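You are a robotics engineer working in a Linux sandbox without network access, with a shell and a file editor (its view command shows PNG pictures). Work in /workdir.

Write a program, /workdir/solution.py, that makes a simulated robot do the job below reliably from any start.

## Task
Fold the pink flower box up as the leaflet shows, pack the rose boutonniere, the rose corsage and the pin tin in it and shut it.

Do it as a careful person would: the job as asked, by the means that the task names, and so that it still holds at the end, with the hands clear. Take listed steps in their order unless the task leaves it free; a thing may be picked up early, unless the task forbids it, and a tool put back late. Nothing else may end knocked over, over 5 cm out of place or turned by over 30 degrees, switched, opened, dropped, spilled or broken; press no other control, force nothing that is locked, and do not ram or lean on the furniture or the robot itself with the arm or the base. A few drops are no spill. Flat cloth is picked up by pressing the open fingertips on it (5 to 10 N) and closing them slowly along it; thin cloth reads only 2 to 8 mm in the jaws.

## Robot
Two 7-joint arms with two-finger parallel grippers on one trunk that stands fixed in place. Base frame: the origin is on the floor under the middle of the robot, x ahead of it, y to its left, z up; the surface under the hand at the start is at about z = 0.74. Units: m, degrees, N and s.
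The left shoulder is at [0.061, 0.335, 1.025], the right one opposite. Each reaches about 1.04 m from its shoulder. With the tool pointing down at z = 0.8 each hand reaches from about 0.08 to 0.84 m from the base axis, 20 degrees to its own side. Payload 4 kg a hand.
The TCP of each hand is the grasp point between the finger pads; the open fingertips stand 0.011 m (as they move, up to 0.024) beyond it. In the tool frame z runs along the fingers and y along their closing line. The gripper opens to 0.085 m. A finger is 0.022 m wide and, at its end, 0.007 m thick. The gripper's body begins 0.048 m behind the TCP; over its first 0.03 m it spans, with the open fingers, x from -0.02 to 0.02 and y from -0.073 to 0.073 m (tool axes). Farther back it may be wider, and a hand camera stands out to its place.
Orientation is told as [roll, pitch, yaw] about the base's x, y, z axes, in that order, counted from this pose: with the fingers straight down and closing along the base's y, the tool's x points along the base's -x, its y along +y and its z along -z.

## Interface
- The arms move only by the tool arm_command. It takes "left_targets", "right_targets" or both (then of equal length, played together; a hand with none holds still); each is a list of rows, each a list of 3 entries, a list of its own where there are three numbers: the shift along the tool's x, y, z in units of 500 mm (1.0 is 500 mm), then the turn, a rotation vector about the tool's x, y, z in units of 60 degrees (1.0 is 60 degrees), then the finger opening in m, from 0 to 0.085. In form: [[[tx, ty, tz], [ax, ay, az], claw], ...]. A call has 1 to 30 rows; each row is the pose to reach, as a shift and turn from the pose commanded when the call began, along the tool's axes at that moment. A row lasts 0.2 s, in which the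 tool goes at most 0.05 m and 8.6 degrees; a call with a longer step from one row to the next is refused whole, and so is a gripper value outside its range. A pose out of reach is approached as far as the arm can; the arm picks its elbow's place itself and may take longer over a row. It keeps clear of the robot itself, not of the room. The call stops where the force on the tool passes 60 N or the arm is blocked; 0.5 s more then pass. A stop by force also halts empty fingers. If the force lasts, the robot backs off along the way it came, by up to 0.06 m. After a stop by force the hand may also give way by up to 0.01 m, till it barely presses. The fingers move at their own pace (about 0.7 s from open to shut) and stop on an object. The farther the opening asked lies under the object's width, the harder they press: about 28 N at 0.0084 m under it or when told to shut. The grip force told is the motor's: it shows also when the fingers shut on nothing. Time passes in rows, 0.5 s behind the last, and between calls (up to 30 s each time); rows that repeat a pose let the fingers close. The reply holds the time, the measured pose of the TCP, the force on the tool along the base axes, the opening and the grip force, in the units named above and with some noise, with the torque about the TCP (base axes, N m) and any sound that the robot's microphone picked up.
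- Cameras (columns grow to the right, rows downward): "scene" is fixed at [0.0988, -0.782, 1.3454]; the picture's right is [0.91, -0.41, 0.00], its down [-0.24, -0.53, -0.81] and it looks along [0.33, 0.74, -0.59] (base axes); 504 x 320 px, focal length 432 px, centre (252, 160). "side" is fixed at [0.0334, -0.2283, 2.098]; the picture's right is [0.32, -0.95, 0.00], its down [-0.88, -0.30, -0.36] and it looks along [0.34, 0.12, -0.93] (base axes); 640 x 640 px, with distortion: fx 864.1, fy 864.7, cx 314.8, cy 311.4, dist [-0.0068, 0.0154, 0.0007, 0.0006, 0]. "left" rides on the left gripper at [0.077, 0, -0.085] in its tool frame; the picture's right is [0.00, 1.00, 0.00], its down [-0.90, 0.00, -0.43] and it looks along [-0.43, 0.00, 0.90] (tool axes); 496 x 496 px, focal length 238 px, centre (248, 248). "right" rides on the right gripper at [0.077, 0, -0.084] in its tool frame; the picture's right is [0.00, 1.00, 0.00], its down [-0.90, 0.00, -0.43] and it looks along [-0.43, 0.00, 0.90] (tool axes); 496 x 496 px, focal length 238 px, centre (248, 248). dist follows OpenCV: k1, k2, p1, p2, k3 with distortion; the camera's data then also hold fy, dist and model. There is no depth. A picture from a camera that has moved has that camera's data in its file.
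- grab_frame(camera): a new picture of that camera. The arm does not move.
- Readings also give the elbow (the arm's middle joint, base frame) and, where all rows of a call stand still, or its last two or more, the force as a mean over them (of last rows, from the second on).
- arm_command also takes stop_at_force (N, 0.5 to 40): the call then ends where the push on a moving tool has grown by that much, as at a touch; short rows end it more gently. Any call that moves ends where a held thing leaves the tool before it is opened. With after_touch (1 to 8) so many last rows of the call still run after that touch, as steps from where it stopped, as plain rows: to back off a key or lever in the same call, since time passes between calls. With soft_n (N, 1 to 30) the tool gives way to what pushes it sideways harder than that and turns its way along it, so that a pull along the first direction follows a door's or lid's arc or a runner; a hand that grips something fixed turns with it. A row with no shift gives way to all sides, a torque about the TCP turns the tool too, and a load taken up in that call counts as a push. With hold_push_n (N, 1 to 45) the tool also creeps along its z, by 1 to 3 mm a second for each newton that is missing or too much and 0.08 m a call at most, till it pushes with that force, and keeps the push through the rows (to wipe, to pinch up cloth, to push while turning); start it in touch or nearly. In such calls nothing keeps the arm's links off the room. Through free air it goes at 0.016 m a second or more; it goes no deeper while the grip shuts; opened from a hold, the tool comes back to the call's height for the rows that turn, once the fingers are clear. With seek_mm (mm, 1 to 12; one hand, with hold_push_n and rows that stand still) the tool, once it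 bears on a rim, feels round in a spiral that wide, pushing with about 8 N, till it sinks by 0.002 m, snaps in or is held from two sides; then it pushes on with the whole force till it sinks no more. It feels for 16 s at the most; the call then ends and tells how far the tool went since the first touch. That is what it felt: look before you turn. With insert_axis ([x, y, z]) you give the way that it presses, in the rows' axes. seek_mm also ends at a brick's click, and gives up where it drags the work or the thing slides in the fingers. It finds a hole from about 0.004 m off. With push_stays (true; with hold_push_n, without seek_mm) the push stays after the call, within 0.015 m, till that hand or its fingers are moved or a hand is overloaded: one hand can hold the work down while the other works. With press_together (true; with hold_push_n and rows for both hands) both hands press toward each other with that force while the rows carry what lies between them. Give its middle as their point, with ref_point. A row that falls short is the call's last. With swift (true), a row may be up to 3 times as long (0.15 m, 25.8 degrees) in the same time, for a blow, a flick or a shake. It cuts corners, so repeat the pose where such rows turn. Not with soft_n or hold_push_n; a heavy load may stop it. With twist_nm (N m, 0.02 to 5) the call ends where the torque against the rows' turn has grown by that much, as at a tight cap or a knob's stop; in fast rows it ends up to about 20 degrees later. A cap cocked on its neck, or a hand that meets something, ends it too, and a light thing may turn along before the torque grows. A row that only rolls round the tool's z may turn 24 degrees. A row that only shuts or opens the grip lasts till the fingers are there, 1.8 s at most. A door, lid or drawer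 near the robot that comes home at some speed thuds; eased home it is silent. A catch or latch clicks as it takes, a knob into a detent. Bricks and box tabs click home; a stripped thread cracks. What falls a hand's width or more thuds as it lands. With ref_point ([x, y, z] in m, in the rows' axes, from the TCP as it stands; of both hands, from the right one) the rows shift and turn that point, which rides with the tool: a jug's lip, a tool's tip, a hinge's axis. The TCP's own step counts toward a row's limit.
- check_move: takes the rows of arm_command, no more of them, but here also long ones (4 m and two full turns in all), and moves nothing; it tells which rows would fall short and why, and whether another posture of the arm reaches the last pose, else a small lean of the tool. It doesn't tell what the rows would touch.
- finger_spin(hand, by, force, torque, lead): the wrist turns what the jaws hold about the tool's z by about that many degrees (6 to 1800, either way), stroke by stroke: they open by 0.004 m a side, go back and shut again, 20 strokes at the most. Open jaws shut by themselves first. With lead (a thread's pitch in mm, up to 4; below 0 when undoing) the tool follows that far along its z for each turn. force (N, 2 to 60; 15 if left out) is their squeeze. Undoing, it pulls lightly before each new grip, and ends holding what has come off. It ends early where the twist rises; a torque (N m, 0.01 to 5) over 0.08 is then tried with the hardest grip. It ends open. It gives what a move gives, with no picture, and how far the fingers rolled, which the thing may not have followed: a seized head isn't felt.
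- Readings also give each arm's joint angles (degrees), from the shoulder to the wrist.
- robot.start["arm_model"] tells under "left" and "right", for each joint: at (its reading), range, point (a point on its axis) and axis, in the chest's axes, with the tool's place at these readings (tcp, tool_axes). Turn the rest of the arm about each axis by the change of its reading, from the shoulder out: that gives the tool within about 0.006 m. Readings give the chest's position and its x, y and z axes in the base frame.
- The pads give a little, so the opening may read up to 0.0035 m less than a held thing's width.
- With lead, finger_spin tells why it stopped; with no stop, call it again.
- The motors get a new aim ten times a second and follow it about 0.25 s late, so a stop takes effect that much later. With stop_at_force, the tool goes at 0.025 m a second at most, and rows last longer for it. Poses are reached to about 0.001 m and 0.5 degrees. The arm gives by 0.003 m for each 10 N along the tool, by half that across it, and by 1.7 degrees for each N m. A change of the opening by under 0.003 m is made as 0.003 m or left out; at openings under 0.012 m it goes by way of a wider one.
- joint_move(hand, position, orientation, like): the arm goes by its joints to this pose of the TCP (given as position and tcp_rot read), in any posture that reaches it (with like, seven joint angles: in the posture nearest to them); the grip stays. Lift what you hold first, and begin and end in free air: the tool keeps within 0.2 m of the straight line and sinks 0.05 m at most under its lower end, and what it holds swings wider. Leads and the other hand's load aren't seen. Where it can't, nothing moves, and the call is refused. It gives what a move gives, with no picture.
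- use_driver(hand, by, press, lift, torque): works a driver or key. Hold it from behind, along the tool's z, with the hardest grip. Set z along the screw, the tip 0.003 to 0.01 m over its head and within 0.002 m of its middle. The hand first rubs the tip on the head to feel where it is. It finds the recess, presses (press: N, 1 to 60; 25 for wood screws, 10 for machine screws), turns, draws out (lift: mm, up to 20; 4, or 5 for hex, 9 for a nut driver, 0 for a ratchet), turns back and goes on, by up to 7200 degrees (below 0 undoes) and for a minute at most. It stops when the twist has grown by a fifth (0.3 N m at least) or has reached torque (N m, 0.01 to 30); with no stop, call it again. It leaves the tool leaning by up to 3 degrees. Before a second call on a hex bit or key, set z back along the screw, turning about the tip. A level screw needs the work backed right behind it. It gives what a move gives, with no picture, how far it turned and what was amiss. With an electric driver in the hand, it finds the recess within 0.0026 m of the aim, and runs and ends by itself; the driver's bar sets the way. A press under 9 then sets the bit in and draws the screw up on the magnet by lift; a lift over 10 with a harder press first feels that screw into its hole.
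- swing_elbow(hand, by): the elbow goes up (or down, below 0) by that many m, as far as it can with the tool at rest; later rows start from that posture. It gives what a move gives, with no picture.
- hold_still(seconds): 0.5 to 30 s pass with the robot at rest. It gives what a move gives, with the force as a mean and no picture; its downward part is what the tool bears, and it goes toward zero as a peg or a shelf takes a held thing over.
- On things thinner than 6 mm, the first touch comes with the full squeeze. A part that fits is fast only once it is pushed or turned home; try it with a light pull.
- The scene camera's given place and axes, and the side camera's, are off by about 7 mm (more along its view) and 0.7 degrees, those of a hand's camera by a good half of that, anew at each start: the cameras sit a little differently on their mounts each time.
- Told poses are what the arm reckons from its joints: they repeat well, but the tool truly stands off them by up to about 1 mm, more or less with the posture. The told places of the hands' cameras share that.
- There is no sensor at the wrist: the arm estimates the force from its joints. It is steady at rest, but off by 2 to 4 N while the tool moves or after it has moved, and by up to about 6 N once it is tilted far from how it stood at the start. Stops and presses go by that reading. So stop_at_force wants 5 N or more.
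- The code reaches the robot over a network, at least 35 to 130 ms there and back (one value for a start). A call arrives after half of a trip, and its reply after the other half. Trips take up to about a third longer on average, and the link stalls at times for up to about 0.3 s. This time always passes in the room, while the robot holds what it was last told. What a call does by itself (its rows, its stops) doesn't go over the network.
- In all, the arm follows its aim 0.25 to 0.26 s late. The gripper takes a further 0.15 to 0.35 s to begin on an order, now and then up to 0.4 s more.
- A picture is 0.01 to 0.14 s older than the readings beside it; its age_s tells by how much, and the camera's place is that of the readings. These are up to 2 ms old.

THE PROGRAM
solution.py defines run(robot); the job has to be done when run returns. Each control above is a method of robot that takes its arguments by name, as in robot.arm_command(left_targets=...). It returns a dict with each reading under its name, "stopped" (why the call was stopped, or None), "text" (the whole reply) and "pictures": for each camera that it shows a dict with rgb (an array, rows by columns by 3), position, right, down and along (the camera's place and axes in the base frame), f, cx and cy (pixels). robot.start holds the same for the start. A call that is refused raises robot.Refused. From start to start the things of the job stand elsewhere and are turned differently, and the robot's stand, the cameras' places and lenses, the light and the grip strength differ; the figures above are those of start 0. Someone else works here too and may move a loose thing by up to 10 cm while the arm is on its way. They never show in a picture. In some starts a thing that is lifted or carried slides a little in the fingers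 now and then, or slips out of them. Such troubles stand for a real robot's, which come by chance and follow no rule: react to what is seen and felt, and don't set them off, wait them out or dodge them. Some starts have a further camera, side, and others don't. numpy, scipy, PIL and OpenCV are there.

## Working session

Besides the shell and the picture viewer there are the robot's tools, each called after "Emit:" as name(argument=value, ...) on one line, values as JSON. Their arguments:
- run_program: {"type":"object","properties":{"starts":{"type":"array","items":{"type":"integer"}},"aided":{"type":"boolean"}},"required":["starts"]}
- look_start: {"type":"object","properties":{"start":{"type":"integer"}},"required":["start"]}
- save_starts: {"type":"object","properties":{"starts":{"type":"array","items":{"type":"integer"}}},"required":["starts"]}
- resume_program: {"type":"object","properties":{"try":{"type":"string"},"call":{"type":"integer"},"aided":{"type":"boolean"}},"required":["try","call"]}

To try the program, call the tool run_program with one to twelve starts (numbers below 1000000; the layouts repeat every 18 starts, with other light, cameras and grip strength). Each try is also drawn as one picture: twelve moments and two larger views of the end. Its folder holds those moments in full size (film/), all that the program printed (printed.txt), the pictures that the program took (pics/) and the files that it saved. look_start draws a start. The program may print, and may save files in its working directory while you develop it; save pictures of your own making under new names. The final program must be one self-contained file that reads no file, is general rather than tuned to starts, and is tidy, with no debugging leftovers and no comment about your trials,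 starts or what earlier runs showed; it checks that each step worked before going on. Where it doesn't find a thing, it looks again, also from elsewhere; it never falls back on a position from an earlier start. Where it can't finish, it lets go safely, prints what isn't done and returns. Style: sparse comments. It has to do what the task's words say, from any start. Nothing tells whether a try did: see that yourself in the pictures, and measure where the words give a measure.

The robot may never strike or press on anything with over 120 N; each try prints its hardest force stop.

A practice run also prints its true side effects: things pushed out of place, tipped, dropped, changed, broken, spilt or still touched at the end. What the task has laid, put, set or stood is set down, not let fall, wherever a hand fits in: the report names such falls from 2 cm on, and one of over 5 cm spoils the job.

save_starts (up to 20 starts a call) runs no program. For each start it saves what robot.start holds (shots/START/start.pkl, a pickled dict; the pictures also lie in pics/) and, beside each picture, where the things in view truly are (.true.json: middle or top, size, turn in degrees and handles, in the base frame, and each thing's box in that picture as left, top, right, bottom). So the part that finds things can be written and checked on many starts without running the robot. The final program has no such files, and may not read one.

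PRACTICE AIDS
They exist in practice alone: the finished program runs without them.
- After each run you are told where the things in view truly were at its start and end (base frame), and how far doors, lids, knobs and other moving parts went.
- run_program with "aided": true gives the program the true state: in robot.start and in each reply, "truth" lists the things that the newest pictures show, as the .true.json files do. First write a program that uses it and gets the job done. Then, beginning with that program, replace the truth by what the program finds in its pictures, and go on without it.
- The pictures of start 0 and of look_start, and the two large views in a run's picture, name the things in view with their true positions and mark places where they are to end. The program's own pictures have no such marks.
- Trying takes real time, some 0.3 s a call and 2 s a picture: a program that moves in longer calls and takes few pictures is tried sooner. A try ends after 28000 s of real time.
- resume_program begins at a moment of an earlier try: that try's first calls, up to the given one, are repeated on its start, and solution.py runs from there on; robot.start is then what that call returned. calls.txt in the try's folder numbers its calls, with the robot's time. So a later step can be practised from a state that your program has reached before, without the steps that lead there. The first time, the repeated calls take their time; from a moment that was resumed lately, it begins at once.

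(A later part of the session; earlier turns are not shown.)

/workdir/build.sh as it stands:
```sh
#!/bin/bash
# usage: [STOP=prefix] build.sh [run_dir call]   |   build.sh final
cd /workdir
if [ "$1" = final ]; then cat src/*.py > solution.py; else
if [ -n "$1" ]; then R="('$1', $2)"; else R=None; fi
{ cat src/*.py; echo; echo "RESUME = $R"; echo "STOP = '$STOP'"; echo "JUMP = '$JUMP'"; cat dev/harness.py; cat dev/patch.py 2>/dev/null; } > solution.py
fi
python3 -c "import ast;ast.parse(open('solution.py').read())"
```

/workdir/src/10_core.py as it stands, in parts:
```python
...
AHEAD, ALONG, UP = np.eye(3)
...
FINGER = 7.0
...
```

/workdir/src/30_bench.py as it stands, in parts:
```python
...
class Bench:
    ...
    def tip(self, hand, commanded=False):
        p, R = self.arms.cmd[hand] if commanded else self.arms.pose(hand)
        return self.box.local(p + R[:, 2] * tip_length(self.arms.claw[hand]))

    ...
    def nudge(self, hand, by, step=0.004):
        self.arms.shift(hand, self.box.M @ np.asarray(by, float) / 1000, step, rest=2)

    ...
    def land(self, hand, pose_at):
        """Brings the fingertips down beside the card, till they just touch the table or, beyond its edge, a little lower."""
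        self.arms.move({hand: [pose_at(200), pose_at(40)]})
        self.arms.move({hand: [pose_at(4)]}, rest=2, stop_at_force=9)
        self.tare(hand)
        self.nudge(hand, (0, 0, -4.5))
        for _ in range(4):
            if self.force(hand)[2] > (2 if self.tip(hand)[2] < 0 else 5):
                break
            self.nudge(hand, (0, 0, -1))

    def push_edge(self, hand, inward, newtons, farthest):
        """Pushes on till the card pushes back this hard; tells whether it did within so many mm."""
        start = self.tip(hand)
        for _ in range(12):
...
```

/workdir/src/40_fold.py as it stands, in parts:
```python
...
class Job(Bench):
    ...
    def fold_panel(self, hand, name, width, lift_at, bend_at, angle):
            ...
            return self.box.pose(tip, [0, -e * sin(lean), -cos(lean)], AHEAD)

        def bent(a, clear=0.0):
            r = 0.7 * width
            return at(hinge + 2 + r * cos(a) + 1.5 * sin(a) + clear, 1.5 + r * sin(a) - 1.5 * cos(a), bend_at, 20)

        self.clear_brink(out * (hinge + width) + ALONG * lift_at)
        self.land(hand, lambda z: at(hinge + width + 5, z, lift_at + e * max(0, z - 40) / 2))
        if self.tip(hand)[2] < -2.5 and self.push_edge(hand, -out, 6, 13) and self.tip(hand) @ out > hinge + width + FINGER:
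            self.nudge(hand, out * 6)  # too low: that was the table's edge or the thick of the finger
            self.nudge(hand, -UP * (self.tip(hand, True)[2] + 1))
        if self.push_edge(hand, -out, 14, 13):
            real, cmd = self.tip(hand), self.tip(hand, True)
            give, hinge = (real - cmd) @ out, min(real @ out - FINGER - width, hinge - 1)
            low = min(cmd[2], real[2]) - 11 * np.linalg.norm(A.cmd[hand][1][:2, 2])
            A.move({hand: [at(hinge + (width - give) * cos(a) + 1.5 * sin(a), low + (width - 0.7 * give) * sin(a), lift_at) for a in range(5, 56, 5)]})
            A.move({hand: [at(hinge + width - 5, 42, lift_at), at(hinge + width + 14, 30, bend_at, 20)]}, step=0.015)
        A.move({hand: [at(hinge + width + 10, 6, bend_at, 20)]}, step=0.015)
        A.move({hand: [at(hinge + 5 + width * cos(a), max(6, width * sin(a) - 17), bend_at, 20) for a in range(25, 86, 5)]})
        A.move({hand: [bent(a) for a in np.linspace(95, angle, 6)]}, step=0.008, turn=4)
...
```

```bash
cd /workdir && python3 - <<'E'
p='src/40_fold.py'
s=open(p).read()
old='''        if self.tip(hand)[2] < -2.5 and self.push_edge(hand, -out, 6, 13) and self.tip(hand) @ out > hinge + width + FINGER:
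            self.nudge(hand, out * 6)  # too low: that was the table's edge or the thick of the finger
            self.nudge(hand, -UP * (self.tip(hand, True)[2] + 1))
'''
assert old in s
s=s.replace(old,'')
open(p,'w').write(s)
p='src/30_bench.py'
s=open(p).read()
old='''            self.nudge(hand, (0, 0, -1))

'''
assert s.count(old)==1
s=s.replace(old,'''            self.nudge(hand, (0, 0, -1))
        if self.tip(hand)[2] < -2.5:
            self.nudge(hand, -UP * (self.tip(hand, True)[2] + 1))

''')
s=s.replace("till they just touch the table or, beyond its edge, a little lower.","till they just touch the table or, beyond its edge, stand level with it.")
open(p,'w').write(s)
E
cat src/20_see.py src/25_plan.py
```

```text
def mirrored(points):
    return points + [(-x, y) for x, y in points[::-1]]


def blank_panels():
    """Name: (parent, direction from its crease, the crease's distance from the middle, outline), as the blank lies flat."""
    panels = {
        "base": (None, (0, 1), 0, mirrored([(HALF_X, -HALF_Y), (HALF_X, HALF_Y)])),
        "front": ("base", (0, -1), HALF_Y, mirrored([(86, -139.5), (86, -HALF_Y)])),
        "top": ("front", (0, -1), 139.5, mirrored([(83, -146.2), (83, -139.5)])),
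        "inner": ("top", (0, -1), 146.2, mirrored([(80.8, -201.3), (83.3, -146.2)])),
        "back": ("base", (0, 1), HALF_Y, mirrored([(86, HALF_Y), (86, LID_Y)])),
        "lid": ("back", (0, 1), LID_Y, mirrored([(WING_X, LID_Y), (WING_X, FLAP_Y)])),
        "flap": ("lid", (0, 1), FLAP_Y, mirrored([(78, FLAP_Y), (66, FLAP_Y + FLAP)]))}
    wing = [(WING_X, 145), (92, 147), (101, 153), (110, 163), (120.5, 178), (132.1, 199), (132.1, 266), (WING_X, 286)]
    for s in (-1, 1):
        edge = s * 144.4
        panels["tab", s] = ("inner", (0, -1), 201, [(30 * s, -201), (65 * s, -201), (65 * s, -204), (30 * s, -204)])
        panels["side", s] = ("base", (s, 0), HALF_X, [(s * HALF_X, -EAR_Y), (edge, -EAR_Y), (edge, EAR_Y), (s * HALF_X, EAR_Y)])
        panels["wing", s] = ("lid", (s, 0), WING_X, [(s * x, y) for x, y in wing])
        for e in (-1, 1):
            ear = [(89.5, EAR_Y), (142.5, EAR_Y), (142.5, 117), (132, 138), (89.5, 138)]
            panels["ear", s, e] = (("side", s), (0, e), EAR_Y, [(s * x, e * y) for x, y in ear])
    return panels


PANELS = blank_panels()


def slabs(angles):
    """The corners of every panel, in the box's frame, with the creases folded by these angles."""
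    placed, corners = {None: (np.eye(3), np.zeros(3))}, {}
    for name, (parent, out, crease, outline) in PANELS.items():
        R, t = placed[parent]
        if angles.get(name):
            pivot = np.array([out[0] * crease, out[1] * crease, CARD / 2])
            S = rot([out[1], -out[0], 0], angles[name])
            R, t = R @ S, t + R @ (pivot - S @ pivot)
        placed[name] = R, t
        corners[name] = np.array([(x, y, z) for z in (0 if angles else 2, CARD) for x, y in outline]) @ R.T + t
    R, t = placed["back" if angles.get("tipped") else "base"]
    return {name: (points - t) @ R for name, points in corners.items()}


class View:
    """A hand camera's picture. Its mount is the camera's error: a shift in mm and a turn in degrees, in its own axes."""

    def __init__(self, picture, hand, mounts):
        self.hand, self.mounts = hand, mounts
        self.position = np.array(picture["position"], float)
        self.axes = np.array([picture[k] for k in ("right", "down", "along")], float)
        self.focal = np.array([picture["f"], picture.get("fy", picture["f"])])
        self.centre = np.array([picture["cx"], picture["cy"]]) - 0.5
        self.rgb = cv2.GaussianBlur(np.asarray(picture["rgb"], np.float32), (0, 0), 0.7) + 4
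        r, g, b = self.rgb.transpose(2, 0, 1)
        self.hue = np.log(r * b / g ** 2)
        table = (self.hue > -0.5) & (self.hue < -0.25) & (g > 30)
        if table.sum() > 2000:  # takes the colour cast out
            r = r * 0.86 / np.median((r / g)[table])
        self.red = r - g
        self.leaf = self.hue < -0.65
        self.green = (self.hue < -0.17) & ~self.leaf & (r < g) & (g > 30)
        self.pink = (self.hue > 0.1) & (r > 1.1 * g) & (r > 50)
        self.clear = np.ones(r.shape, np.uint8)
        fingers = np.array([(0, 1), (0, 0.9), (0.33, 0.67), (0.41, 0.67), (0.425, 0.54), (0.575, 0.54), (0.59, 0.67), (0.67, 0.67), (1, 0.9), (1, 1)])
        cv2.fillPoly(self.clear, [np.int32(fingers * r.shape[::-1])], 0)

    def project(self, p):
        mount = self.mounts[self.hand]
        c = ((p - self.position) @ self.axes.T - mount[:3] / 1000) @ Rot.from_rotvec(np.radians(mount[3:])).as_matrix()
        return self.centre + self.focal * c[..., :2] / np.maximum(c[..., 2:], 0.02)

    def onto_table(self, p):
        return self.position + (p - self.position) * (self.position[2] - TABLE) / np.maximum(self.position[2] - p[:, 2:], 0.03)

    def sample(self, layer, pixels, beyond=0.0):
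        return cv2.remap(np.asarray(layer, np.float32), np.float32(pixels), None, cv2.INTER_LINEAR, borderValue=beyond)

    def silhouette(self, box, corners):
        mask = np.zeros(self.hue.shape, np.uint8)
        for points in corners:
            cv2.fillConvexPoly(mask, cv2.convexHull(np.int32(self.project(box.point(points)) * 16)), 1, shift=4)
        return mask

    def edges(self, box, angles, span):
        """Pairs places on the box's outline with where its pink meets the table's green; also counts the places in view."""
        corners = slabs(angles)
        rows, first = [], 0
        for points in corners.values():
            pixels = self.project(box.point(points))
            hull = cv2.convexHull(np.float32(pixels), returnPoints=False)[:, 0]
            for i, j in zip(hull, np.roll(hull, -1)):
                d = pixels[j] - pixels[i]
                n = min(int(np.linalg.norm(d) / 4), 60)
                rows += [(first + i, first + j, (k + 0.5) / n, *unit([d[1], -d[0]])) for k in range(n)]
            first += len(points)
        rows = np.array(rows)
        ends, share, normal = rows[:, :2].astype(int), rows[:, 2:3], rows[:, 3:]
        at = self.project(box.point(between(corners, ends, share)))
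        steps = np.arange(-span - 3, span + 3.1, 0.5)
        line = at[:, None] + normal[:, None] * steps[:, None]
        exposed = self.sample(self.silhouette(box, corners.values()), line, 1)[:, (steps > 2) & (steps < 6)].max(1) == 0
        exposed &= self.sample(self.clear, line).min(1) > 0.99
        red, pink, green = (self.sample(layer, line) for layer in (self.red, self.pink, self.green))
        fall = (red[:, 4:-8] - red[:, 8:-4]) * (pink[:, :-12] > 0.5) * (green[:, 12:] > 0.5)
        k = fall.argmax(1)
        part = red[np.arange(len(at))[:, None], k[:, None] + np.arange(13)]
        inside = np.clip((part - part[:, -1:]) / np.maximum(part[:, :1] - part[:, -1:], 1), 0, 1)
        seen = at + normal * (steps[k] + 0.5 * (inside.sum(1) - 0.5))[:, None]
        keep = exposed & (fall.max(1) > 12)
        in_view = keep | exposed & ((pink + green)[:, [0, -1]].min(1) > 0.5)
        return ends[keep], share[keep], normal[keep], seen[keep], int(in_view.sum())

    def bare(self, points):
        """The share of these places where the table shows."""
        return self.sample(self.green, self.project(points)[None]).mean()

    def shows_out(self, box, angles, rival):
        """Of the pixels where card would stand out at the rival angles, how many show card, and how many there are."""
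        folded = cv2.dilate(self.silhouette(box, slabs(angles).values()), np.ones((7, 7), np.uint8))
        region = (self.silhouette(box, slabs({**angles, **rival}).values()) > folded) & (self.clear > 0)
        return np.array([self.pink[region].sum(), region.sum()])


def between(corners, ends, share):
    points = np.vstack(list(corners.values()))
    return points[ends[:, 0]] * (1 - share) + points[ends[:, 1]] * share


def fit_box(views, box, angles, free=(), mounts=None):
    """Lays the box's outline on the pictures; frees its place, some creases and, if given, the cameras' mounts.

    Returns the place, the angles and the share of the outline that was found there."""
    def unpack(x):
        if mounts:
            mounts.update(zip(HANDS, x[-12:].reshape(2, 6)))
        return Frame([x[0] / 1000, x[1] / 1000, TABLE], x[2]), {**angles, **dict(zip(free, x[3:]))}

    def misses(x):
        place, folds = unpack(x)
        corners = slabs(folds)
        return np.concatenate([((view.project(place.point(between(corners, ends, share))) - seen) * normal).sum(1)
                               for view, (ends, share, normal, seen, _) in zip(views, pairs)])

    x = np.r_[box.origin[:2] * 1000, box.heading, [angles[n] for n in free], np.zeros(12 if mounts else 0)]
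    weight = np.r_[0.2, 0.2, 0.4, [0.25] * len(free), [0.3, 0.3, 0.15, 3, 3, 3] * 2 if mounts else []]
    start = x.copy()
    for span in (14, 7, 3, 3):
        pairs = [view.edges(*unpack(x), span) for view in views]
        x = least_squares(lambda x: np.r_[misses(x), (x - start) * weight], x, loss="cauchy", f_scale=span / 5, x_scale="jac", max_nfev=10).x
    found = (np.abs(misses(x)) < 2).sum() / max(60, sum(p[-1] for p in pairs))
    return (*unpack(x), found)


class Chart:
    """A grid on a level plane, onto which pictures are laid."""

    def __init__(self, low, high, cell, height=0.0):
        self.low, self.cell = np.array(low, float), cell
        x, y = np.meshgrid(*(np.arange(a, b, cell) for a, b in zip(low, high)))
        self.points = np.dstack([x, y, np.full(x.shape, TABLE + height)])

    def lay(self, view, layer):
        return view.sample(layer, view.project(self.points))

    def index(self, p):
        return (np.asarray(p)[..., :2] - self.low) / self.cell

    def cover(self, shapes):
        mask = np.zeros(self.points.shape[:2], np.uint8)
        for points in shapes:
            cv2.fillConvexPoly(mask, cv2.convexHull(np.int32(self.index(points) * 16)), 1, shift=4)
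        return mask


def search_box(views, near, angles, headings):
    """The box's rough place, by matching its shape all over the table, at these headings."""
    chart, stamp = Chart((-0.3, -1.1), (1.3, 1.1), 0.008), Chart((-0.36, -0.36), (0.361, 0.361), 0.008)
    votes = [chart.lay(v, v.clear * (v.pink * 1.0 - v.green)) for v in views]
    corners, best = slabs(angles).values(), (-np.inf, None)
    for heading in headings:
        box, scores = Frame(near, heading), 0
        for view, vote in zip(views, votes):
            shape = stamp.cover(view.onto_table(box.point(points)) - box.origin for points in corners)
            scores = scores + cv2.matchTemplate(vote, np.float32(shape), cv2.TM_CCORR)
        _, score, _, (column, row) = cv2.minMaxLoc(scores)
        if score > best[0]:
            best = score, Frame(chart.points[row, column] + (0.36, 0.36, 0), heading)
    return best[1]


Sighting = namedtuple("Sighting", "spot axis length spread cover")


def principal(points):
    """The long direction of some level points, and their spreads across and along it, in mm."""
    variances, axes = np.linalg.eigh(np.cov(points[:, :2].T * 1000))
    return np.array([*axes[:, 1], 0]), *np.sqrt(variances)


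def sighting(item, points, leaves=()):
    """Where to take an item that covers these places, its direction and its size in mm."""
    cover, whole = points, np.vstack([points, *leaves])
    axis, narrow, wide = principal(points)
    if wide < 1.2 * narrow:
        axis = principal(whole)[0]
    along = points @ axis * 1000 * np.sign(-(((whole - whole.mean(0)) @ axis) ** 3).sum())
    if item.from_tail and np.ptp(along) > STANDING:
        points = points[along < along.min() + 28]
        axis = principal(points)[0]
        axis *= np.sign((whole.mean(0) - points.mean(0)) @ axis)
        points = points + axis * (item.from_tail - 14) / 1000
    return Sighting(points.mean(0), axis, np.ptp(along), narrow, cover)


def blobs(mask, bridge):
    closed = cv2.morphologyEx(np.uint8(mask), cv2.MORPH_CLOSE, np.ones((bridge, bridge)))
    return cv2.findContours(closed, cv2.RETR_EXTERNAL, cv2.CHAIN_APPROX_NONE)[0]


def spot_items(view, box, angles, item, look):
    """Sightings of what has this look, on the table."""
    centre = view.position[:2]
    chart = Chart(centre - 0.5, centre + 0.5, 0.0015, look.height / 1000)
    grown = cv2.dilate(view.silhouette(box, slabs(angles).values()), np.ones((9, 9), np.uint8))
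    level = np.median(view.rgb[view.green][:, 0]) if view.green.any() else 255
    pale = (np.abs(view.hue) < 0.17) & (view.rgb[..., 0] > 1.2 * level)
    mask = chart.lay(view, (view.pink if look.pink else pale) & (view.clear > grown)) > 0.5
    ground, leaf = chart.lay(view, view.green | view.leaf) > 0.5, chart.lay(view, view.leaf) > 0.5
    whole = chart.lay(view, view.clear) > 0.99
    found = []
    for contour in blobs(mask, 3):
        if not look.area[0] < cv2.contourArea(contour) * 1.5 ** 2 < look.area[1]:
            continue
        blob = cv2.drawContours(np.zeros(mask.shape, np.uint8), [contour], 0, 1, -1)
        inner, outer, near = (cv2.dilate(blob, np.ones((n, n))) > 0 for n in (5, 11, 31))
        seen = sighting(item, chart.points[blob > 0], chart.points[leaf & near])
        apart = ground[outer > inner].mean() > 0.55 and whole[inner].all()
        if apart and look.spread[0] < seen.spread < look.spread[1] and seen.length < 95 and leaf[near].sum() * 1.5 ** 2 >= look.leaves:
            found.append(seen)
    return found


FLOOR = np.dstack(np.broadcast_arrays(*np.meshgrid(np.arange(-78.0, 79), np.arange(-68.0, 75)), 12))


def newly_covered(view, box, item, packed):
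    """Marks the largest thing on the tray's floor that isn't among the marks of what is packed; seen from straight above."""
    hue = view.sample(view.hue, view.project(box.point(FLOOR)), 1)
    covered = np.uint8(hue < 0.7 * np.percentile(hue, 70))
    new = cv2.morphologyEx(np.uint8(covered > cv2.dilate(packed, np.ones((7, 7)))), cv2.MORPH_OPEN, np.ones((4, 4)))
    marks, pink = np.zeros_like(packed), item.looks[0].pink
    for contour in sorted(blobs(new, 21 if pink else 5), key=cv2.contourArea)[-1:]:
        cv2.drawContours(marks, [cv2.convexHull(contour) if pink else contour], 0, 1, -1)
    return marks if marks.sum() > 450 else None


class Ground:
    """Where the table is bare, the blank's own place included."""

    def __init__(self, views, box):
        self.chart = Chart((-0.1, -1.0), (1.3, 1.0), 0.004)
        x = self.chart.points[..., 0]
        votes = 0
        for view in views:
            steepness = (view.position[2] - TABLE) / np.linalg.norm(self.chart.points - view.position, axis=2)
            votes = votes + self.chart.lay(view, view.clear * (view.green - 0.7)) * steepness ** 10
        bare = np.uint8(votes > 0)
        blank = cv2.dilate(self.chart.cover(box.point(points) for points in slabs({}).values()), np.ones((5, 5)))
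        self.edge = np.percentile(x[cv2.morphologyEx(bare, cv2.MORPH_OPEN, np.ones((7, 7))) > 0], 0.3)
        free = cv2.morphologyEx(bare | blank | (x < self.edge + 0.02), cv2.MORPH_CLOSE, np.ones((3, 3)))
        self.distance = cv2.distanceTransform(free, cv2.DIST_L2, 5) * 4

    def room(self, points):
        """The distance to the nearest thing, in mm."""
        index = np.clip(np.int32(self.chart.index(points) + 0.5), 0, np.array(self.distance.shape[::-1]) - 1)
        return self.distance[index[..., 1], index[..., 0]]


OUTLINE = np.array([(*np.add(np.multiply(a, 1 - k), np.multiply(b, k)), 0) for *_, corners in PANELS.values()
                    for a, b in zip(corners, corners[1:] + corners[:1]) for k in (0, 0.25, 0.5, 0.75)])
# Where fingers go down beside the blank: X, Y and the room that they need.
LANDINGS = np.array([(0, -222, 30), (0, 362, 30), (-160, 0, 30), (-160, -50, 30), (160, 0, 50), (160, -50, 50),
                     (-150, 230, 40), (150, 235, 50)])
# The nearest and farthest places that the hand from the front and the hand from the lid have to reach.
REACHED = np.array([[(-160, -45, 0), (-125, -135, 0), (160, 0, 0), (0, 170, 0)],
                    [(-125, 135, 0), (0, 400, 0), (150, 215, 0), (60, 20, 0)]])


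def plan_slide(ground, box, shoulders):
    """The places through which to slide the blank so that the hands have room and reach all round it; none if it lies well."""
    side = np.sign(box.heading)

    def cost(origins, heading):
        def at(points):
            return origins[:, None] + Frame((0, 0, 0), heading).point(points)

        cramped = np.hstack([16 - ground.room(at(OUTLINE)), LANDINGS[:, 2] - ground.room(at(LANDINGS * (1, 1, 0)))])
        spans = np.hstack([np.linalg.norm((at(points) - s)[..., :2], axis=2) for points, s in zip(REACHED, shoulders)])
        strained = np.maximum(FOLDED - spans, spans - STRETCHED) + 0.015
        x, y, _ = origins.T
        faults = [cramped.max(1), 500 * strained.max(1), 1000 * (ground.edge + 0.105 - x)]
        return np.maximum(faults, 0).sum(0) + ((x - 0.45) / 0.05) ** 2 + ((side * y + 0.06) / 0.05) ** 2 + ((side * heading - 90) / 8) ** 2

    origins = Chart((0.34, -0.2), (0.63, 0.2), 0.01).points.reshape(-1, 3)
    goals = [(c, origin, heading) for heading in side * np.arange(78, 103, 6) for c, origin in zip(cost(origins, heading), origins)]
    limit = cost(box.origin[None], box.heading)[0] - 2.5
    needed = min(12, ground.room(box.point(OUTLINE)).min() - 1)
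    for c, origin, heading in sorted(goals, key=lambda goal: goal[0])[:400]:
        goal = Frame(origin, heading)
        n = math.ceil(np.linalg.norm(origin - box.origin) / 0.008 + abs(wrap(heading - box.heading)) / 1.5) + 2
        if c > limit or n < 6:
            break
        for early, late in ((1, 1), (2, 1), (1, 2)):
            way = [box.toward(goal, min(1, k * early), min(1, k * late)) for k in np.linspace(0, 1, n)[1:]]
            if all(ground.room(place.point(OUTLINE)).min() >= needed for place in way):
                return way
    return []
```

```bash
cd /workdir && ./build.sh && grep -n "rose corsage\"" -A1 src/10_core.py
```

```text
35:         Item("rose corsage", (Look(True, 20, (800, 2500), (5, 12), 0), Look(False, 26, (900, 2200), (8, 13), 200)),
36-              False, 0, 94, 50.6, 72, np.r_[53:51:-0.6, 50.9:46:-0.3], 10.5, -38),
```

Emit:
run_program(starts=[252,253,254,255,256,257,258,259,260,261,262,268])

```text
start 252: the program ran to its end; ended at 996 s after 590 calls; force stops 0; side effects: none; picture: runs/090_start252/film.png
truly, at the start (base frame, m): pink flower box middle [0.463, -0.114, 0.741], turned -14.0 degrees; rose boutonniere middle [0.449, -0.392, 0.753], turned 7.0 degrees; pink flower box inside top [0.464, -0.113, 0.743], turned -14.0 degrees; rose corsage middle [0.588, 0.283, 0.755], turned 21.0 degrees; pin tin middle [0.357, -0.377, 0.75], turned -62.0 degrees; pink flower box left lid wing middle [0.414, 0.124, 0.741], turned to 0.0 degrees (shut 90.0, open 0.0); pink flower box lid middle [0.515, 0.096, 0.741], turned to 0.0 degrees (shut 90.0, open 0.0); pink flower box back wall middle [0.49, -0.007, 0.741], turned to -0.0 degrees (shut 90.0, open 0.0); pink flower box left back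 ear middle [0.377, 0.018, 0.741], turned to 0.0 degrees (shut 90.0, open 0.0); pink flower box lid flap middle [0.539, 0.193, 0.741], turned to 0.0 degrees (shut 90.0, open 0.0); pink flower box right lid wing middle [0.617, 0.074, 0.741], turned to 0.0 degrees (shut 90.0, open 0.0); pink flower box right back ear middle [0.601, -0.038, 0.741], turned to 0.0 degrees (shut 90.0, open 0.0); pink flower box left side middle [0.351, -0.087, 0.741], turned to -0.0 degrees (shut 90.0, open 0.0); pink flower box inner wall middle [0.421, -0.284, 0.741], turned to -0.0 degrees (shut 90.0, open 0.0); pink flower box right side middle [0.575, -0.142, 0.741], turned to -0.0 degrees (shut 90.0, open 0.0); flower box leaflet middle [0.778, 0.015, 0.873], turned -86.0 degrees
truly, at the end (base frame, m): pink flower box middle [0.449, -0.071, 0.741], turned -1.0 degrees; rose boutonniere middle [0.465, -0.071, 0.756], turned -1.0 degrees; pink flower box inside top [0.449, -0.069, 0.743], turned -1.0 degrees; rose corsage middle [0.446, -0.109, 0.758], turned 2.0 degrees; pin tin middle [0.448, -0.026, 0.753], turned 87.0 degrees; pink flower box wall top middle [0.447, -0.149, 0.8], turned to 81.2 degrees (shut 90.0, open 0.0); pink flower box front wall middle [0.447, -0.152, 0.771], turned to 89.6 degrees (shut 90.0, open 0.0); pink flower box lid flap middle [0.448, -0.141, 0.776], turned to 88.0 degrees (shut 90.0, open 0.0); pink flower box left front ear middle [0.39, -0.148, 0.771], turned to 89.6 degrees (shut 90.0, open 0.0); pink flower box back wall middle [0.45, 0.012, 0.771], turned to 87.8 degrees (shut 90.0, open 0.0); pink flower box inner wall middle [0.447, -0.145, 0.772], turned to 98.0 degrees (shut 90.0, open 0.0); pink flower box left back ear middle [0.392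, 0.009, 0.771], turned to 89.5 degrees (shut 90.0, open 0.0); pink flower box right front ear middle [0.505, -0.15, 0.771], turned to 89.6 degrees (shut 90.0, open 0.0); pink flower box right back ear middle [0.507, 0.007, 0.771], turned to 89.5 degrees (shut 90.0, open 0.0)
truly, parts that move: pink flower box left lid wing turns from 90 (shut) to 0 (open) degrees: 0 at the start, 0 to 156.9 on the way, 92.3 at the end; pink flower box lid turns from 90 (shut) to 0 (open) degrees: 0 at the start, -0.4 to 91.8 on the way, 91.8 at the end; pink flower box back wall turns from 90 (shut) to 0 (open) degrees: -0 at the start, -0 to 90.4 on the way, 87.8 at the end; pink flower box left back ear turns from 90 (shut) to 0 (open) degrees: 0 at the start, -74 to 147 on the way, 89.5 at the end; pink flower box lid flap turns from 90 (shut) to 0 (open) degrees: 0 at the start, 0 to 118.3 on the way, 88 at the end; pink flower box right lid wing turns from 90 (shut) to 0 (open) degrees: 0 at the start, 0 to 154 on the way, 90.6 at the end; pink flower box right back ear turns from 90 (shut) to 0 (open) degrees: 0 at the start, -68.8 to 144.7 on the way, 89.5 at the end; pink flower box left side turns from 90 (shut) to 0 (open) degrees: -0 at the start, -0 to 159.7 on the way, 89.9 at the end
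#435    items
#525    items
#564    items
#590    items
#590 The box is folded, packed and shut.

start 253: the program ran to its end; ended at 1051 s after 616 calls; force stops 0; side effects: none; picture: runs/090_start253/film.png
truly, at the start (base frame, m): pink flower box middle [0.556, 0.029, 0.741], turned -14.0 degrees; rose boutonniere middle [0.534, -0.245, 0.753], turned -16.0 degrees; pink flower box inside top [0.557, 0.031, 0.743], turned -14.0 degrees; rose corsage middle [0.67, 0.513, 0.755], turned -107.0 degrees; pin tin middle [0.437, -0.273, 0.75], turned -149.0 degrees; pink flower box inner wall middle [0.514, -0.141, 0.741], turned to -0.0 degrees (shut 90.0, open 0.0); pink flower box wall top middle [0.521, -0.11, 0.741], turned to -0.0 degrees (shut 90.0, open 0.0); pink flower box left lid wing middle [0.509, 0.268, 0.741], turned to 0.0 degrees (shut 90.0, open 0.0); pink flower box left back ear middle [0.471, 0.162, 0.741], turned to 0.0 degrees (shut 90.0, open 0.0); pink flower box front wall middle [0.529, -0.078, 0.741], turned to -0.0 degrees (shut 90.0, open 0.0); pink flower box lid middle [0.609, 0.239, 0.741], turned to 0.0 degrees (shut 90.0, open 0.0); pink flower box right front ear middle [0.642, -0.104, 0.741], turned to -0.0 degrees (shut 90.0, open 0.0); pink flower box back wall middle [0.583, 0.136, 0.741], turned to -0.0 degrees (shut 90.0, open 0.0); pink flower box left side middle [0.444, 0.057, 0.741], turned to -0.0 degrees (shut 90.0, open 0.0); pink flower box left front ear middle [0.418, -0.047, 0.741], turned to -0.0 degrees (shut 90.0, open 0.0); pink flower box lid flap middle [0.634, 0.337, 0.741], turned to 0.0 degrees (shut 90.0, open 0.0)
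truly, at the end (base frame, m): pink flower box middle [0.468, -0.002, 0.741], turned -1.0 degrees; rose boutonniere middle [0.485, 0.0, 0.756], turned -1.0 degrees; pink flower box inside top [0.468, 0.0, 0.743], turned -1.0 degrees; rose corsage middle [0.468, -0.038, 0.758], turned 179.0 degrees; pin tin middle [0.471, 0.048, 0.753], turned -28.0 degrees; pink flower box wall top middle [0.467, -0.08, 0.8], turned to 81.1 degrees (shut 90.0, open 0.0); pink flower box front wall middle [0.466, -0.084, 0.771], turned to 89.6 degrees (shut 90.0, open 0.0); pink flower box left front ear middle [0.409, -0.079, 0.771], turned to 89.6 degrees (shut 90.0, open 0.0); pink flower box left back ear middle [0.413, 0.078, 0.771], turned to 89.5 degrees (shut 90.0, open 0.0); pink flower box back wall middle [0.47, 0.081, 0.771], turned to 87.8 degrees (shut 90.0, open 0.0); pink flower box lid flap middle [0.467, -0.072, 0.776], turned to 88.0 degrees (shut 90.0, open 0.0); pink flower box inner wall middle [0.467, -0.077, 0.772], turned to 98.1 degrees (shut 90.0, open 0.0); pink flower box right front ear middle [0.524, -0.082, 0.771], turned to 89.6 degrees (shut 90.0, open 0.0); pink flower box right back ear middle [0.528, 0.075, 0.771], turned to 89.5 degrees (shut 90.0, open 0.0)
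truly, parts that move: pink flower box inner wall turns from 90 (shut) to 0 (open) degrees: -0 at the start, -0 to 109.7 on the way, 98.1 at the end; pink flower box wall top turns from 90 (shut) to 0 (open) degrees: -0 at the start, -0 to 97.6 on the way, 81.1 at the end; pink flower box left lid wing turns from 90 (shut) to 0 (open) degrees: 0 at the start, 0 to 155.5 on the way, 91.6 at the end; pink flower box left back ear turns from 90 (shut) to 0 (open) degrees: 0 at the start, -72.9 to 144.9 on the way, 89.5 at the end; pink flower box front wall turns from 90 (shut) to 0 (open) degrees: -0 at the start, -0.1 to 90.4 on the way, 89.6 at the end; pink flower box lid turns from 90 (shut) to 0 (open) degrees: 0 at the start, -0.3 to 91.8 on the way, 91.8 at the end; pink flower box right front ear turns from 90 (shut) to 0 (open) degrees: -0 at the start, -67 to 144.1 on the way, 89.6 at the end; pink flower box back wall turns from 90 (shut) to 0 (open) degrees: -0 at the start, -0.1 to 90.4 on the way, 87.8 at the end
#464    items
#554    items
#589    items
#616    items
#616 The box is folded, packed and shut.

start 254: the program ran to its end; ended at 988 s after 579 calls; force stops 0; side effects: none; picture: runs/090_start254/film.png
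truly, at the start (base frame, m): pink flower box middle [0.525, 0.008, 0.741], turned -142.0 degrees; rose boutonniere middle [0.529, -0.336, 0.753], turned 21.0 degrees; pink flower box inside top [0.526, 0.006, 0.743], turned -142.0 degrees; rose corsage middle [0.582, 0.376, 0.755], turned -154.0 degrees; pin tin middle [0.44, -0.34, 0.75], turned 4.0 degrees; pink flower box right back ear middle [0.5, -0.148, 0.741], turned to 0.0 degrees (shut 90.0, open 0.0); pink flower box right lid wing middle [0.577, -0.23, 0.741], turned to 0.0 degrees (shut 90.0, open 0.0); pink flower box wall top middle [0.437, 0.121, 0.741], turned to -0.0 degrees (shut 90.0, open 0.0); pink flower box front wall middle [0.457, 0.095, 0.741], turned to -0.0 degrees (shut 90.0, open 0.0); pink flower box inner wall middle [0.417, 0.146, 0.741], turned to -0.0 degrees (shut 90.0, open 0.0); pink flower box right side middle [0.433, -0.063, 0.741], turned to -0.0 degrees (shut 90.0, open 0.0); pink flower box lid middle [0.658, -0.163, 0.741], turned to 0.0 degrees (shut 90.0, open 0.0); pink flower box back wall middle [0.593, -0.08, 0.741], turned to -0.0 degrees (shut 90.0, open 0.0); pink flower box left front ear middle [0.55, 0.163, 0.741], turned to -0.0 degrees (shut 90.0, open 0.0); pink flower box right front ear middle [0.367, 0.022, 0.741], turned to -0.0 degrees (shut 90.0, open 0.0); pink flower box lid flap middle [0.72, -0.243, 0.741], turned to 0.0 degrees (shut 90.0, open 0.0)
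truly, at the end (base frame, m): pink flower box middle [0.457, 0.086, 0.741], turned -179.0 degrees; rose boutonniere middle [0.474, 0.084, 0.756], turned 1.0 degrees; pink flower box inside top [0.457, 0.084, 0.743], turned -179.0 degrees; rose corsage middle [0.455, 0.123, 0.758], turned 177.0 degrees; pin tin middle [0.456, 0.041, 0.753], turned 123.0 degrees; pink flower box wall top middle [0.455, 0.164, 0.8], turned to 82.3 degrees (shut 90.0, open 0.0); pink flower box front wall middle [0.455, 0.167, 0.771], turned to 89.6 degrees (shut 90.0, open 0.0); pink flower box lid flap middle [0.456, 0.156, 0.776], turned to 88.0 degrees (shut 90.0, open 0.0); pink flower box inner wall middle [0.455, 0.16, 0.772], turned to 97.0 degrees (shut 90.0, open 0.0); pink flower box back wall middle [0.458, 0.003, 0.771], turned to 87.8 degrees (shut 90.0, open 0.0); pink flower box right back ear middle [0.401, 0.006, 0.77], turned to 89.5 degrees (shut 90.0, open 0.0); pink flower box left front ear middle [0.513, 0.165, 0.771], turned to 89.6 degrees (shut 90.0, open 0.0); pink flower box left back ear middle [0.515, 0.008, 0.771], turned to 89.5 degrees (shut 90.0, open 0.0)
truly, parts that move: pink flower box right back ear turns from 90 (shut) to 0 (open) degrees: 0 at the start, -74.7 to 147.6 on the way, 89.5 at the end; pink flower box right lid wing turns from 90 (shut) to 0 (open) degrees: 0 at the start, 0 to 157.2 on the way, 92.5 at the end; pink flower box wall top turns from 90 (shut) to 0 (open) degrees: -0 at the start, -0 to 98.2 on the way, 82.3 at the end; pink flower box front wall turns from 90 (shut) to 0 (open) degrees: -0 at the start, -0.1 to 90.5 on the way, 89.6 at the end; pink flower box inner wall turns from 90 (shut) to 0 (open) degrees: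 -0 at the start, -0 to 107 on the way, 97 at the end; pink flower box right side turns from 90 (shut) to 0 (open) degrees: -0 at the start, -0 to 160 on the way, 90.1 at the end; pink flower box lid turns from 90 (shut) to 0 (open) degrees: 0 at the start, -0.4 to 91.8 on the way, 91.8 at the end; pink flower box back wall turns from 90 (shut) to 0 (open) degrees: -0 at the start, -0 to 90.4 on the way, 87.8 at the end
#446    items
#519    items
#554    items
#579    items
#579 The box is folded, packed and shut.

start 255: the program ran to its end; ended at 990 s after 594 calls; force stops 0; side effects: none; picture: runs/090_start255/film.png
truly, at the start (base frame, m): pink flower box middle [0.612, -0.086, 0.741], turned 3.0 degrees; rose boutonniere middle [0.614, -0.345, 0.753], turned 2.0 degrees; pink flower box inside top [0.612, -0.084, 0.743], turned 3.0 degrees; rose corsage middle [0.554, 0.343, 0.755], turned -42.0 degrees; pin tin middle [0.463, -0.372, 0.75], turned -98.0 degrees; pink flower box left lid wing middle [0.496, 0.127, 0.741], turned to 0.0 degrees (shut 90.0, open 0.0); pink flower box lid middle [0.6, 0.13, 0.741], turned to 0.0 degrees (shut 90.0, open 0.0); pink flower box lid flap middle [0.595, 0.231, 0.741], turned to 0.0 degrees (shut 90.0, open 0.0); pink flower box left back ear middle [0.491, 0.015, 0.741], turned to 0.0 degrees (shut 90.0, open 0.0); pink flower box back wall middle [0.606, 0.025, 0.741], turned to -0.0 degrees (shut 90.0, open 0.0); pink flower box right lid wing middle [0.704, 0.139, 0.741], turned to 0.0 degrees (shut 90.0, open 0.0); pink flower box left front ear middle [0.503, -0.2, 0.741], turned to -0.0 degrees (shut 90.0, open 0.0); pink flower box inner wall middle [0.622, -0.261, 0.741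], turned to -0.0 degrees (shut 90.0, open 0.0); pink flower box wall top middle [0.62, -0.229, 0.741], turned to -0.0 degrees (shut 90.0, open 0.0); pink flower box front wall middle [0.619, -0.197, 0.741], turned to -0.0 degrees (shut 90.0, open 0.0); pink flower box right back ear middle [0.722, 0.028, 0.741], turned to 0.0 degrees (shut 90.0, open 0.0)
truly, at the end (base frame, m): pink flower box middle [0.456, -0.062, 0.741], turned -1.0 degrees; rose boutonniere middle [0.474, -0.061, 0.756], turned -2.0 degrees; pink flower box inside top [0.456, -0.06, 0.743], turned -1.0 degrees; rose corsage middle [0.456, -0.1, 0.758], turned -178.0 degrees; pin tin middle [0.458, -0.013, 0.753], turned 24.0 degrees; pink flower box wall top middle [0.454, -0.14, 0.8], turned to 81.2 degrees (shut 90.0, open 0.0); pink flower box front wall middle [0.454, -0.144, 0.771], turned to 89.6 degrees (shut 90.0, open 0.0); pink flower box left front ear middle [0.397, -0.139, 0.771], turned to 89.6 degrees (shut 90.0, open 0.0); pink flower box lid flap middle [0.454, -0.132, 0.776], turned to 88.0 degrees (shut 90.0, open 0.0); pink flower box back wall middle [0.458, 0.021, 0.771], turned to 87.8 degrees (shut 90.0, open 0.0); pink flower box left back ear middle [0.401, 0.018, 0.771], turned to 89.5 degrees (shut 90.0, open 0.0); pink flower box inner wall middle [0.454, -0.137, 0.772], turned to 98.0 degrees (shut 90.0, open 0.0); pink flower box right front ear middle [0.512, -0.142, 0.771], turned to 89.6 degrees (shut 90.0, open 0.0); pink flower box right back ear middle [0.516, 0.015, 0.771], turned to 89.5 degrees (shut 90.0, open 0.0)
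truly, parts that move: pink flower box left lid wing turns from 90 (shut) to 0 (open) degrees: 0 at the start, 0 to 156.3 on the way, 91.9 at the end; pink flower box lid turns from 90 (shut) to 0 (open) degrees: 0 at the start, -0.3 to 91.8 on the way, 91.8 at the end; pink flower box lid flap turns from 90 (shut) to 0 (open) degrees: 0 at the start, 0 to 119.3 on the way, 88 at the end; pink flower box left back ear turns from 90 (shut) to 0 (open) degrees: 0 at the start, -74.3 to 145.3 on the way, 89.5 at the end; pink flower box back wall turns from 90 (shut) to 0 (open) degrees: -0 at the start, -0 to 90.4 on the way, 87.8 at the end; pink flower box right lid wing turns from 90 (shut) to 0 (open) degrees: 0 at the start, 0 to 153.6 on the way, 90.4 at the end; pink flower box left front ear turns from 90 (shut) to 0 (open) degrees: -0 at the start, -74.4 to 143.8 on the way, 89.6 at the end; pink flower box inner wall turns from 90 (shut) to 0 (open) degrees: -0 at the start, -0 to 109.6 on the way, 98 at the end
#445    items
#534    items
#569    items
#594    items
#594 The box is folded, packed and shut.

start 256: the program ran to its end; ended at 976 s after 582 calls; force stops 0; side effects: none; picture: runs/090_start256/film.png
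truly, at the start (base frame, m): pink flower box middle [0.4, -0.045, 0.741], turned -1.0 degrees; rose boutonniere middle [0.478, -0.348, 0.753], turned 6.0 degrees; pink flower box inside top [0.4, -0.044, 0.743], turned -1.0 degrees; rose corsage middle [0.573, 0.391, 0.755], turned 154.0 degrees; pin tin middle [0.27, -0.434, 0.75], turned -97.0 degrees; pink flower box back wall middle [0.403, 0.065, 0.741], turned to -0.0 degrees (shut 90.0, open 0.0); pink flower box right back ear middle [0.518, 0.059, 0.741], turned to 0.0 degrees (shut 90.0, open 0.0); pink flower box inner wall middle [0.396, -0.22, 0.741], turned to -0.0 degrees (shut 90.0, open 0.0); pink flower box lid middle [0.406, 0.171, 0.741], turned to 0.0 degrees (shut 90.0, open 0.0); pink flower box right lid wing middle [0.51, 0.172, 0.741], turned to 0.0 degrees (shut 90.0, open 0.0); pink flower box wall top middle [0.397, -0.188, 0.741], turned to -0.0 degrees (shut 90.0, open 0.0); pink flower box right side middle [0.516, -0.048, 0.741], turned to -0.0 degrees (shut 90.0, open 0.0); flower box leaflet middle [0.719, 0.076, 0.873], turned -93.0 degrees; pink flower box front wall middle [0.397, -0.156, 0.741], turned to -0.0 degrees (shut 90.0, open 0.0); pink flower box right front ear middle [0.513, -0.156, 0.741], turned to -0.0 degrees (shut 90.0, open 0.0); pink flower box left back ear middle [0.288, 0.065, 0.741], turned to 0.0 degrees (shut 90.0, open 0.0)
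truly, at the end (base frame, m): pink flower box middle [0.398, -0.018, 0.741], turned -5.0 degrees; rose boutonniere middle [0.415, -0.018, 0.756], turned -5.0 degrees; rose corsage middle [0.395, -0.058, 0.758], turned 0.0 degrees; pin tin middle [0.404, 0.034, 0.753], turned 22.0 degrees; pink flower box wall top middle [0.391, -0.096, 0.8], turned to 81.5 degrees (shut 90.0, open 0.0); pink flower box right front ear middle [0.448, -0.101, 0.771], turned to 89.6 degrees (shut 90.0, open 0.0); pink flower box front wall middle [0.391, -0.1, 0.771], turned to 89.6 degrees (shut 90.0, open 0.0); pink flower box lid flap middle [0.392, -0.088, 0.776], turned to 88.0 degrees (shut 90.0, open 0.0); pink flower box back wall middle [0.405, 0.064, 0.771], turned to 87.8 degrees (shut 90.0, open 0.0); pink flower box inner wall middle [0.392, -0.093, 0.772], turned to 97.7 degrees (shut 90.0, open 0.0); pink flower box left back ear middle [0.347, 0.065, 0.771], turned to 89.5 degrees (shut 90.0, open 0.0); pink flower box right back ear middle [0.462, 0.055, 0.771], turned to 89.5 degrees (shut 90.0, open 0.0)
truly, parts that move: pink flower box back wall turns from 90 (shut) to 0 (open) degrees: -0 at the start, -0 to 90.4 on the way, 87.8 at the end; pink flower box right back ear turns from 90 (shut) to 0 (open) degrees: 0 at the start, -69.2 to 143.8 on the way, 89.5 at the end; pink flower box inner wall turns from 90 (shut) to 0 (open) degrees: -0 at the start, -0 to 109.3 on the way, 97.7 at the end; pink flower box lid turns from 90 (shut) to 0 (open) degrees: 0 at the start, -0.2 to 91.8 on the way, 91.8 at the end; pink flower box right lid wing turns from 90 (shut) to 0 (open) degrees: 0 at the start, 0 to 155 on the way, 91.2 at the end; pink flower box wall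 top turns from 90 (shut) to 0 (open) degrees: -0 at the start, -0 to 97.5 on the way, 81.5 at the end; pink flower box right side turns from 90 (shut) to 0 (open) degrees: -0 at the start, -0 to 158.3 on the way, 89.3 at the end; pink flower box front wall turns from 90 (shut) to 0 (open) degrees: -0 at the start, -0.1 to 90.4 on the way, 89.6 at the end
#433    items
#517    items
#556    items
#582    items
#582 The box is folded, packed and shut.

start 257: the program ran to its end; ended at 1042 s after 588 calls; force stops 0; side effects: none; picture: runs/090_start257/film.png
truly, at the start (base frame, m): pink flower box middle [0.374, 0.155, 0.741], turned -166.0 degrees; rose boutonniere middle [0.636, -0.195, 0.753], turned -22.0 degrees; pink flower box inside top [0.374, 0.154, 0.743], turned -166.0 degrees; rose corsage middle [0.452, 0.417, 0.755], turned 20.0 degrees; pin tin middle [0.405, -0.307, 0.75], turned -27.0 degrees; pink flower box left front ear middle [0.46, 0.288, 0.741], turned to -0.0 degrees (shut 90.0, open 0.0); pink flower box lid flap middle [0.451, -0.152, 0.741], turned to 0.0 degrees (shut 90.0, open 0.0); pink flower box left side middle [0.486, 0.183, 0.741], turned to -0.0 degrees (shut 90.0, open 0.0); pink flower box lid middle [0.426, -0.055, 0.741], turned to 0.0 degrees (shut 90.0, open 0.0); pink flower box front wall middle [0.347, 0.263, 0.741], turned to -0.0 degrees (shut 90.0, open 0.0); pink flower box right lid wing middle [0.326, -0.083, 0.741], turned to 0.0 degrees (shut 90.0, open 0.0); pink flower box wall top middle [0.339, 0.294, 0.741], turned to -0.0 degrees (shut 90.0, open 0.0); pink flower box inner wall middle [0.331, 0.325, 0.741], turned to -0.0 degrees (shut 90.0, open 0.0); flower box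 leaflet middle [0.75, 0.205, 0.873], turned -102.0 degrees; pink flower box left lid wing middle [0.528, -0.033, 0.741], turned to 0.0 degrees (shut 90.0, open 0.0); pink flower box back wall middle [0.401, 0.048, 0.741], turned to -0.0 degrees (shut 90.0, open 0.0)
truly, at the end (base frame, m): pink flower box middle [0.403, 0.099, 0.741], turned 169.0 degrees; rose boutonniere middle [0.423, 0.092, 0.756], turned -10.0 degrees; pink flower box inside top [0.403, 0.097, 0.743], turned 169.0 degrees; rose corsage middle [0.412, 0.136, 0.758], turned -15.0 degrees; pin tin middle [0.397, 0.052, 0.753], turned 93.0 degrees; pink flower box wall top middle [0.418, 0.176, 0.8], turned to 81.5 degrees (shut 90.0, open 0.0); pink flower box front wall middle [0.419, 0.179, 0.771], turned to 89.6 degrees (shut 90.0, open 0.0); pink flower box right front ear middle [0.362, 0.186, 0.771], turned to 89.6 degrees (shut 90.0, open 0.0); pink flower box lid flap middle [0.417, 0.168, 0.776], turned to 88.0 degrees (shut 90.0, open 0.0); pink flower box inner wall middle [0.417, 0.172, 0.772], turned to 97.7 degrees (shut 90.0, open 0.0); pink flower box left front ear middle [0.475, 0.165, 0.771], turned to 89.6 degrees (shut 90.0, open 0.0); pink flower box left back ear middle [0.445, 0.011, 0.771], turned to 89.5 degrees (shut 90.0, open 0.0); pink flower box back wall middle [0.388, 0.017, 0.771], turned to 87.8 degrees (shut 90.0, open 0.0); pink flower box lid middle [0.402, 0.092, 0.8], turned to 91.8 degrees (shut 90.0, open 0.0)
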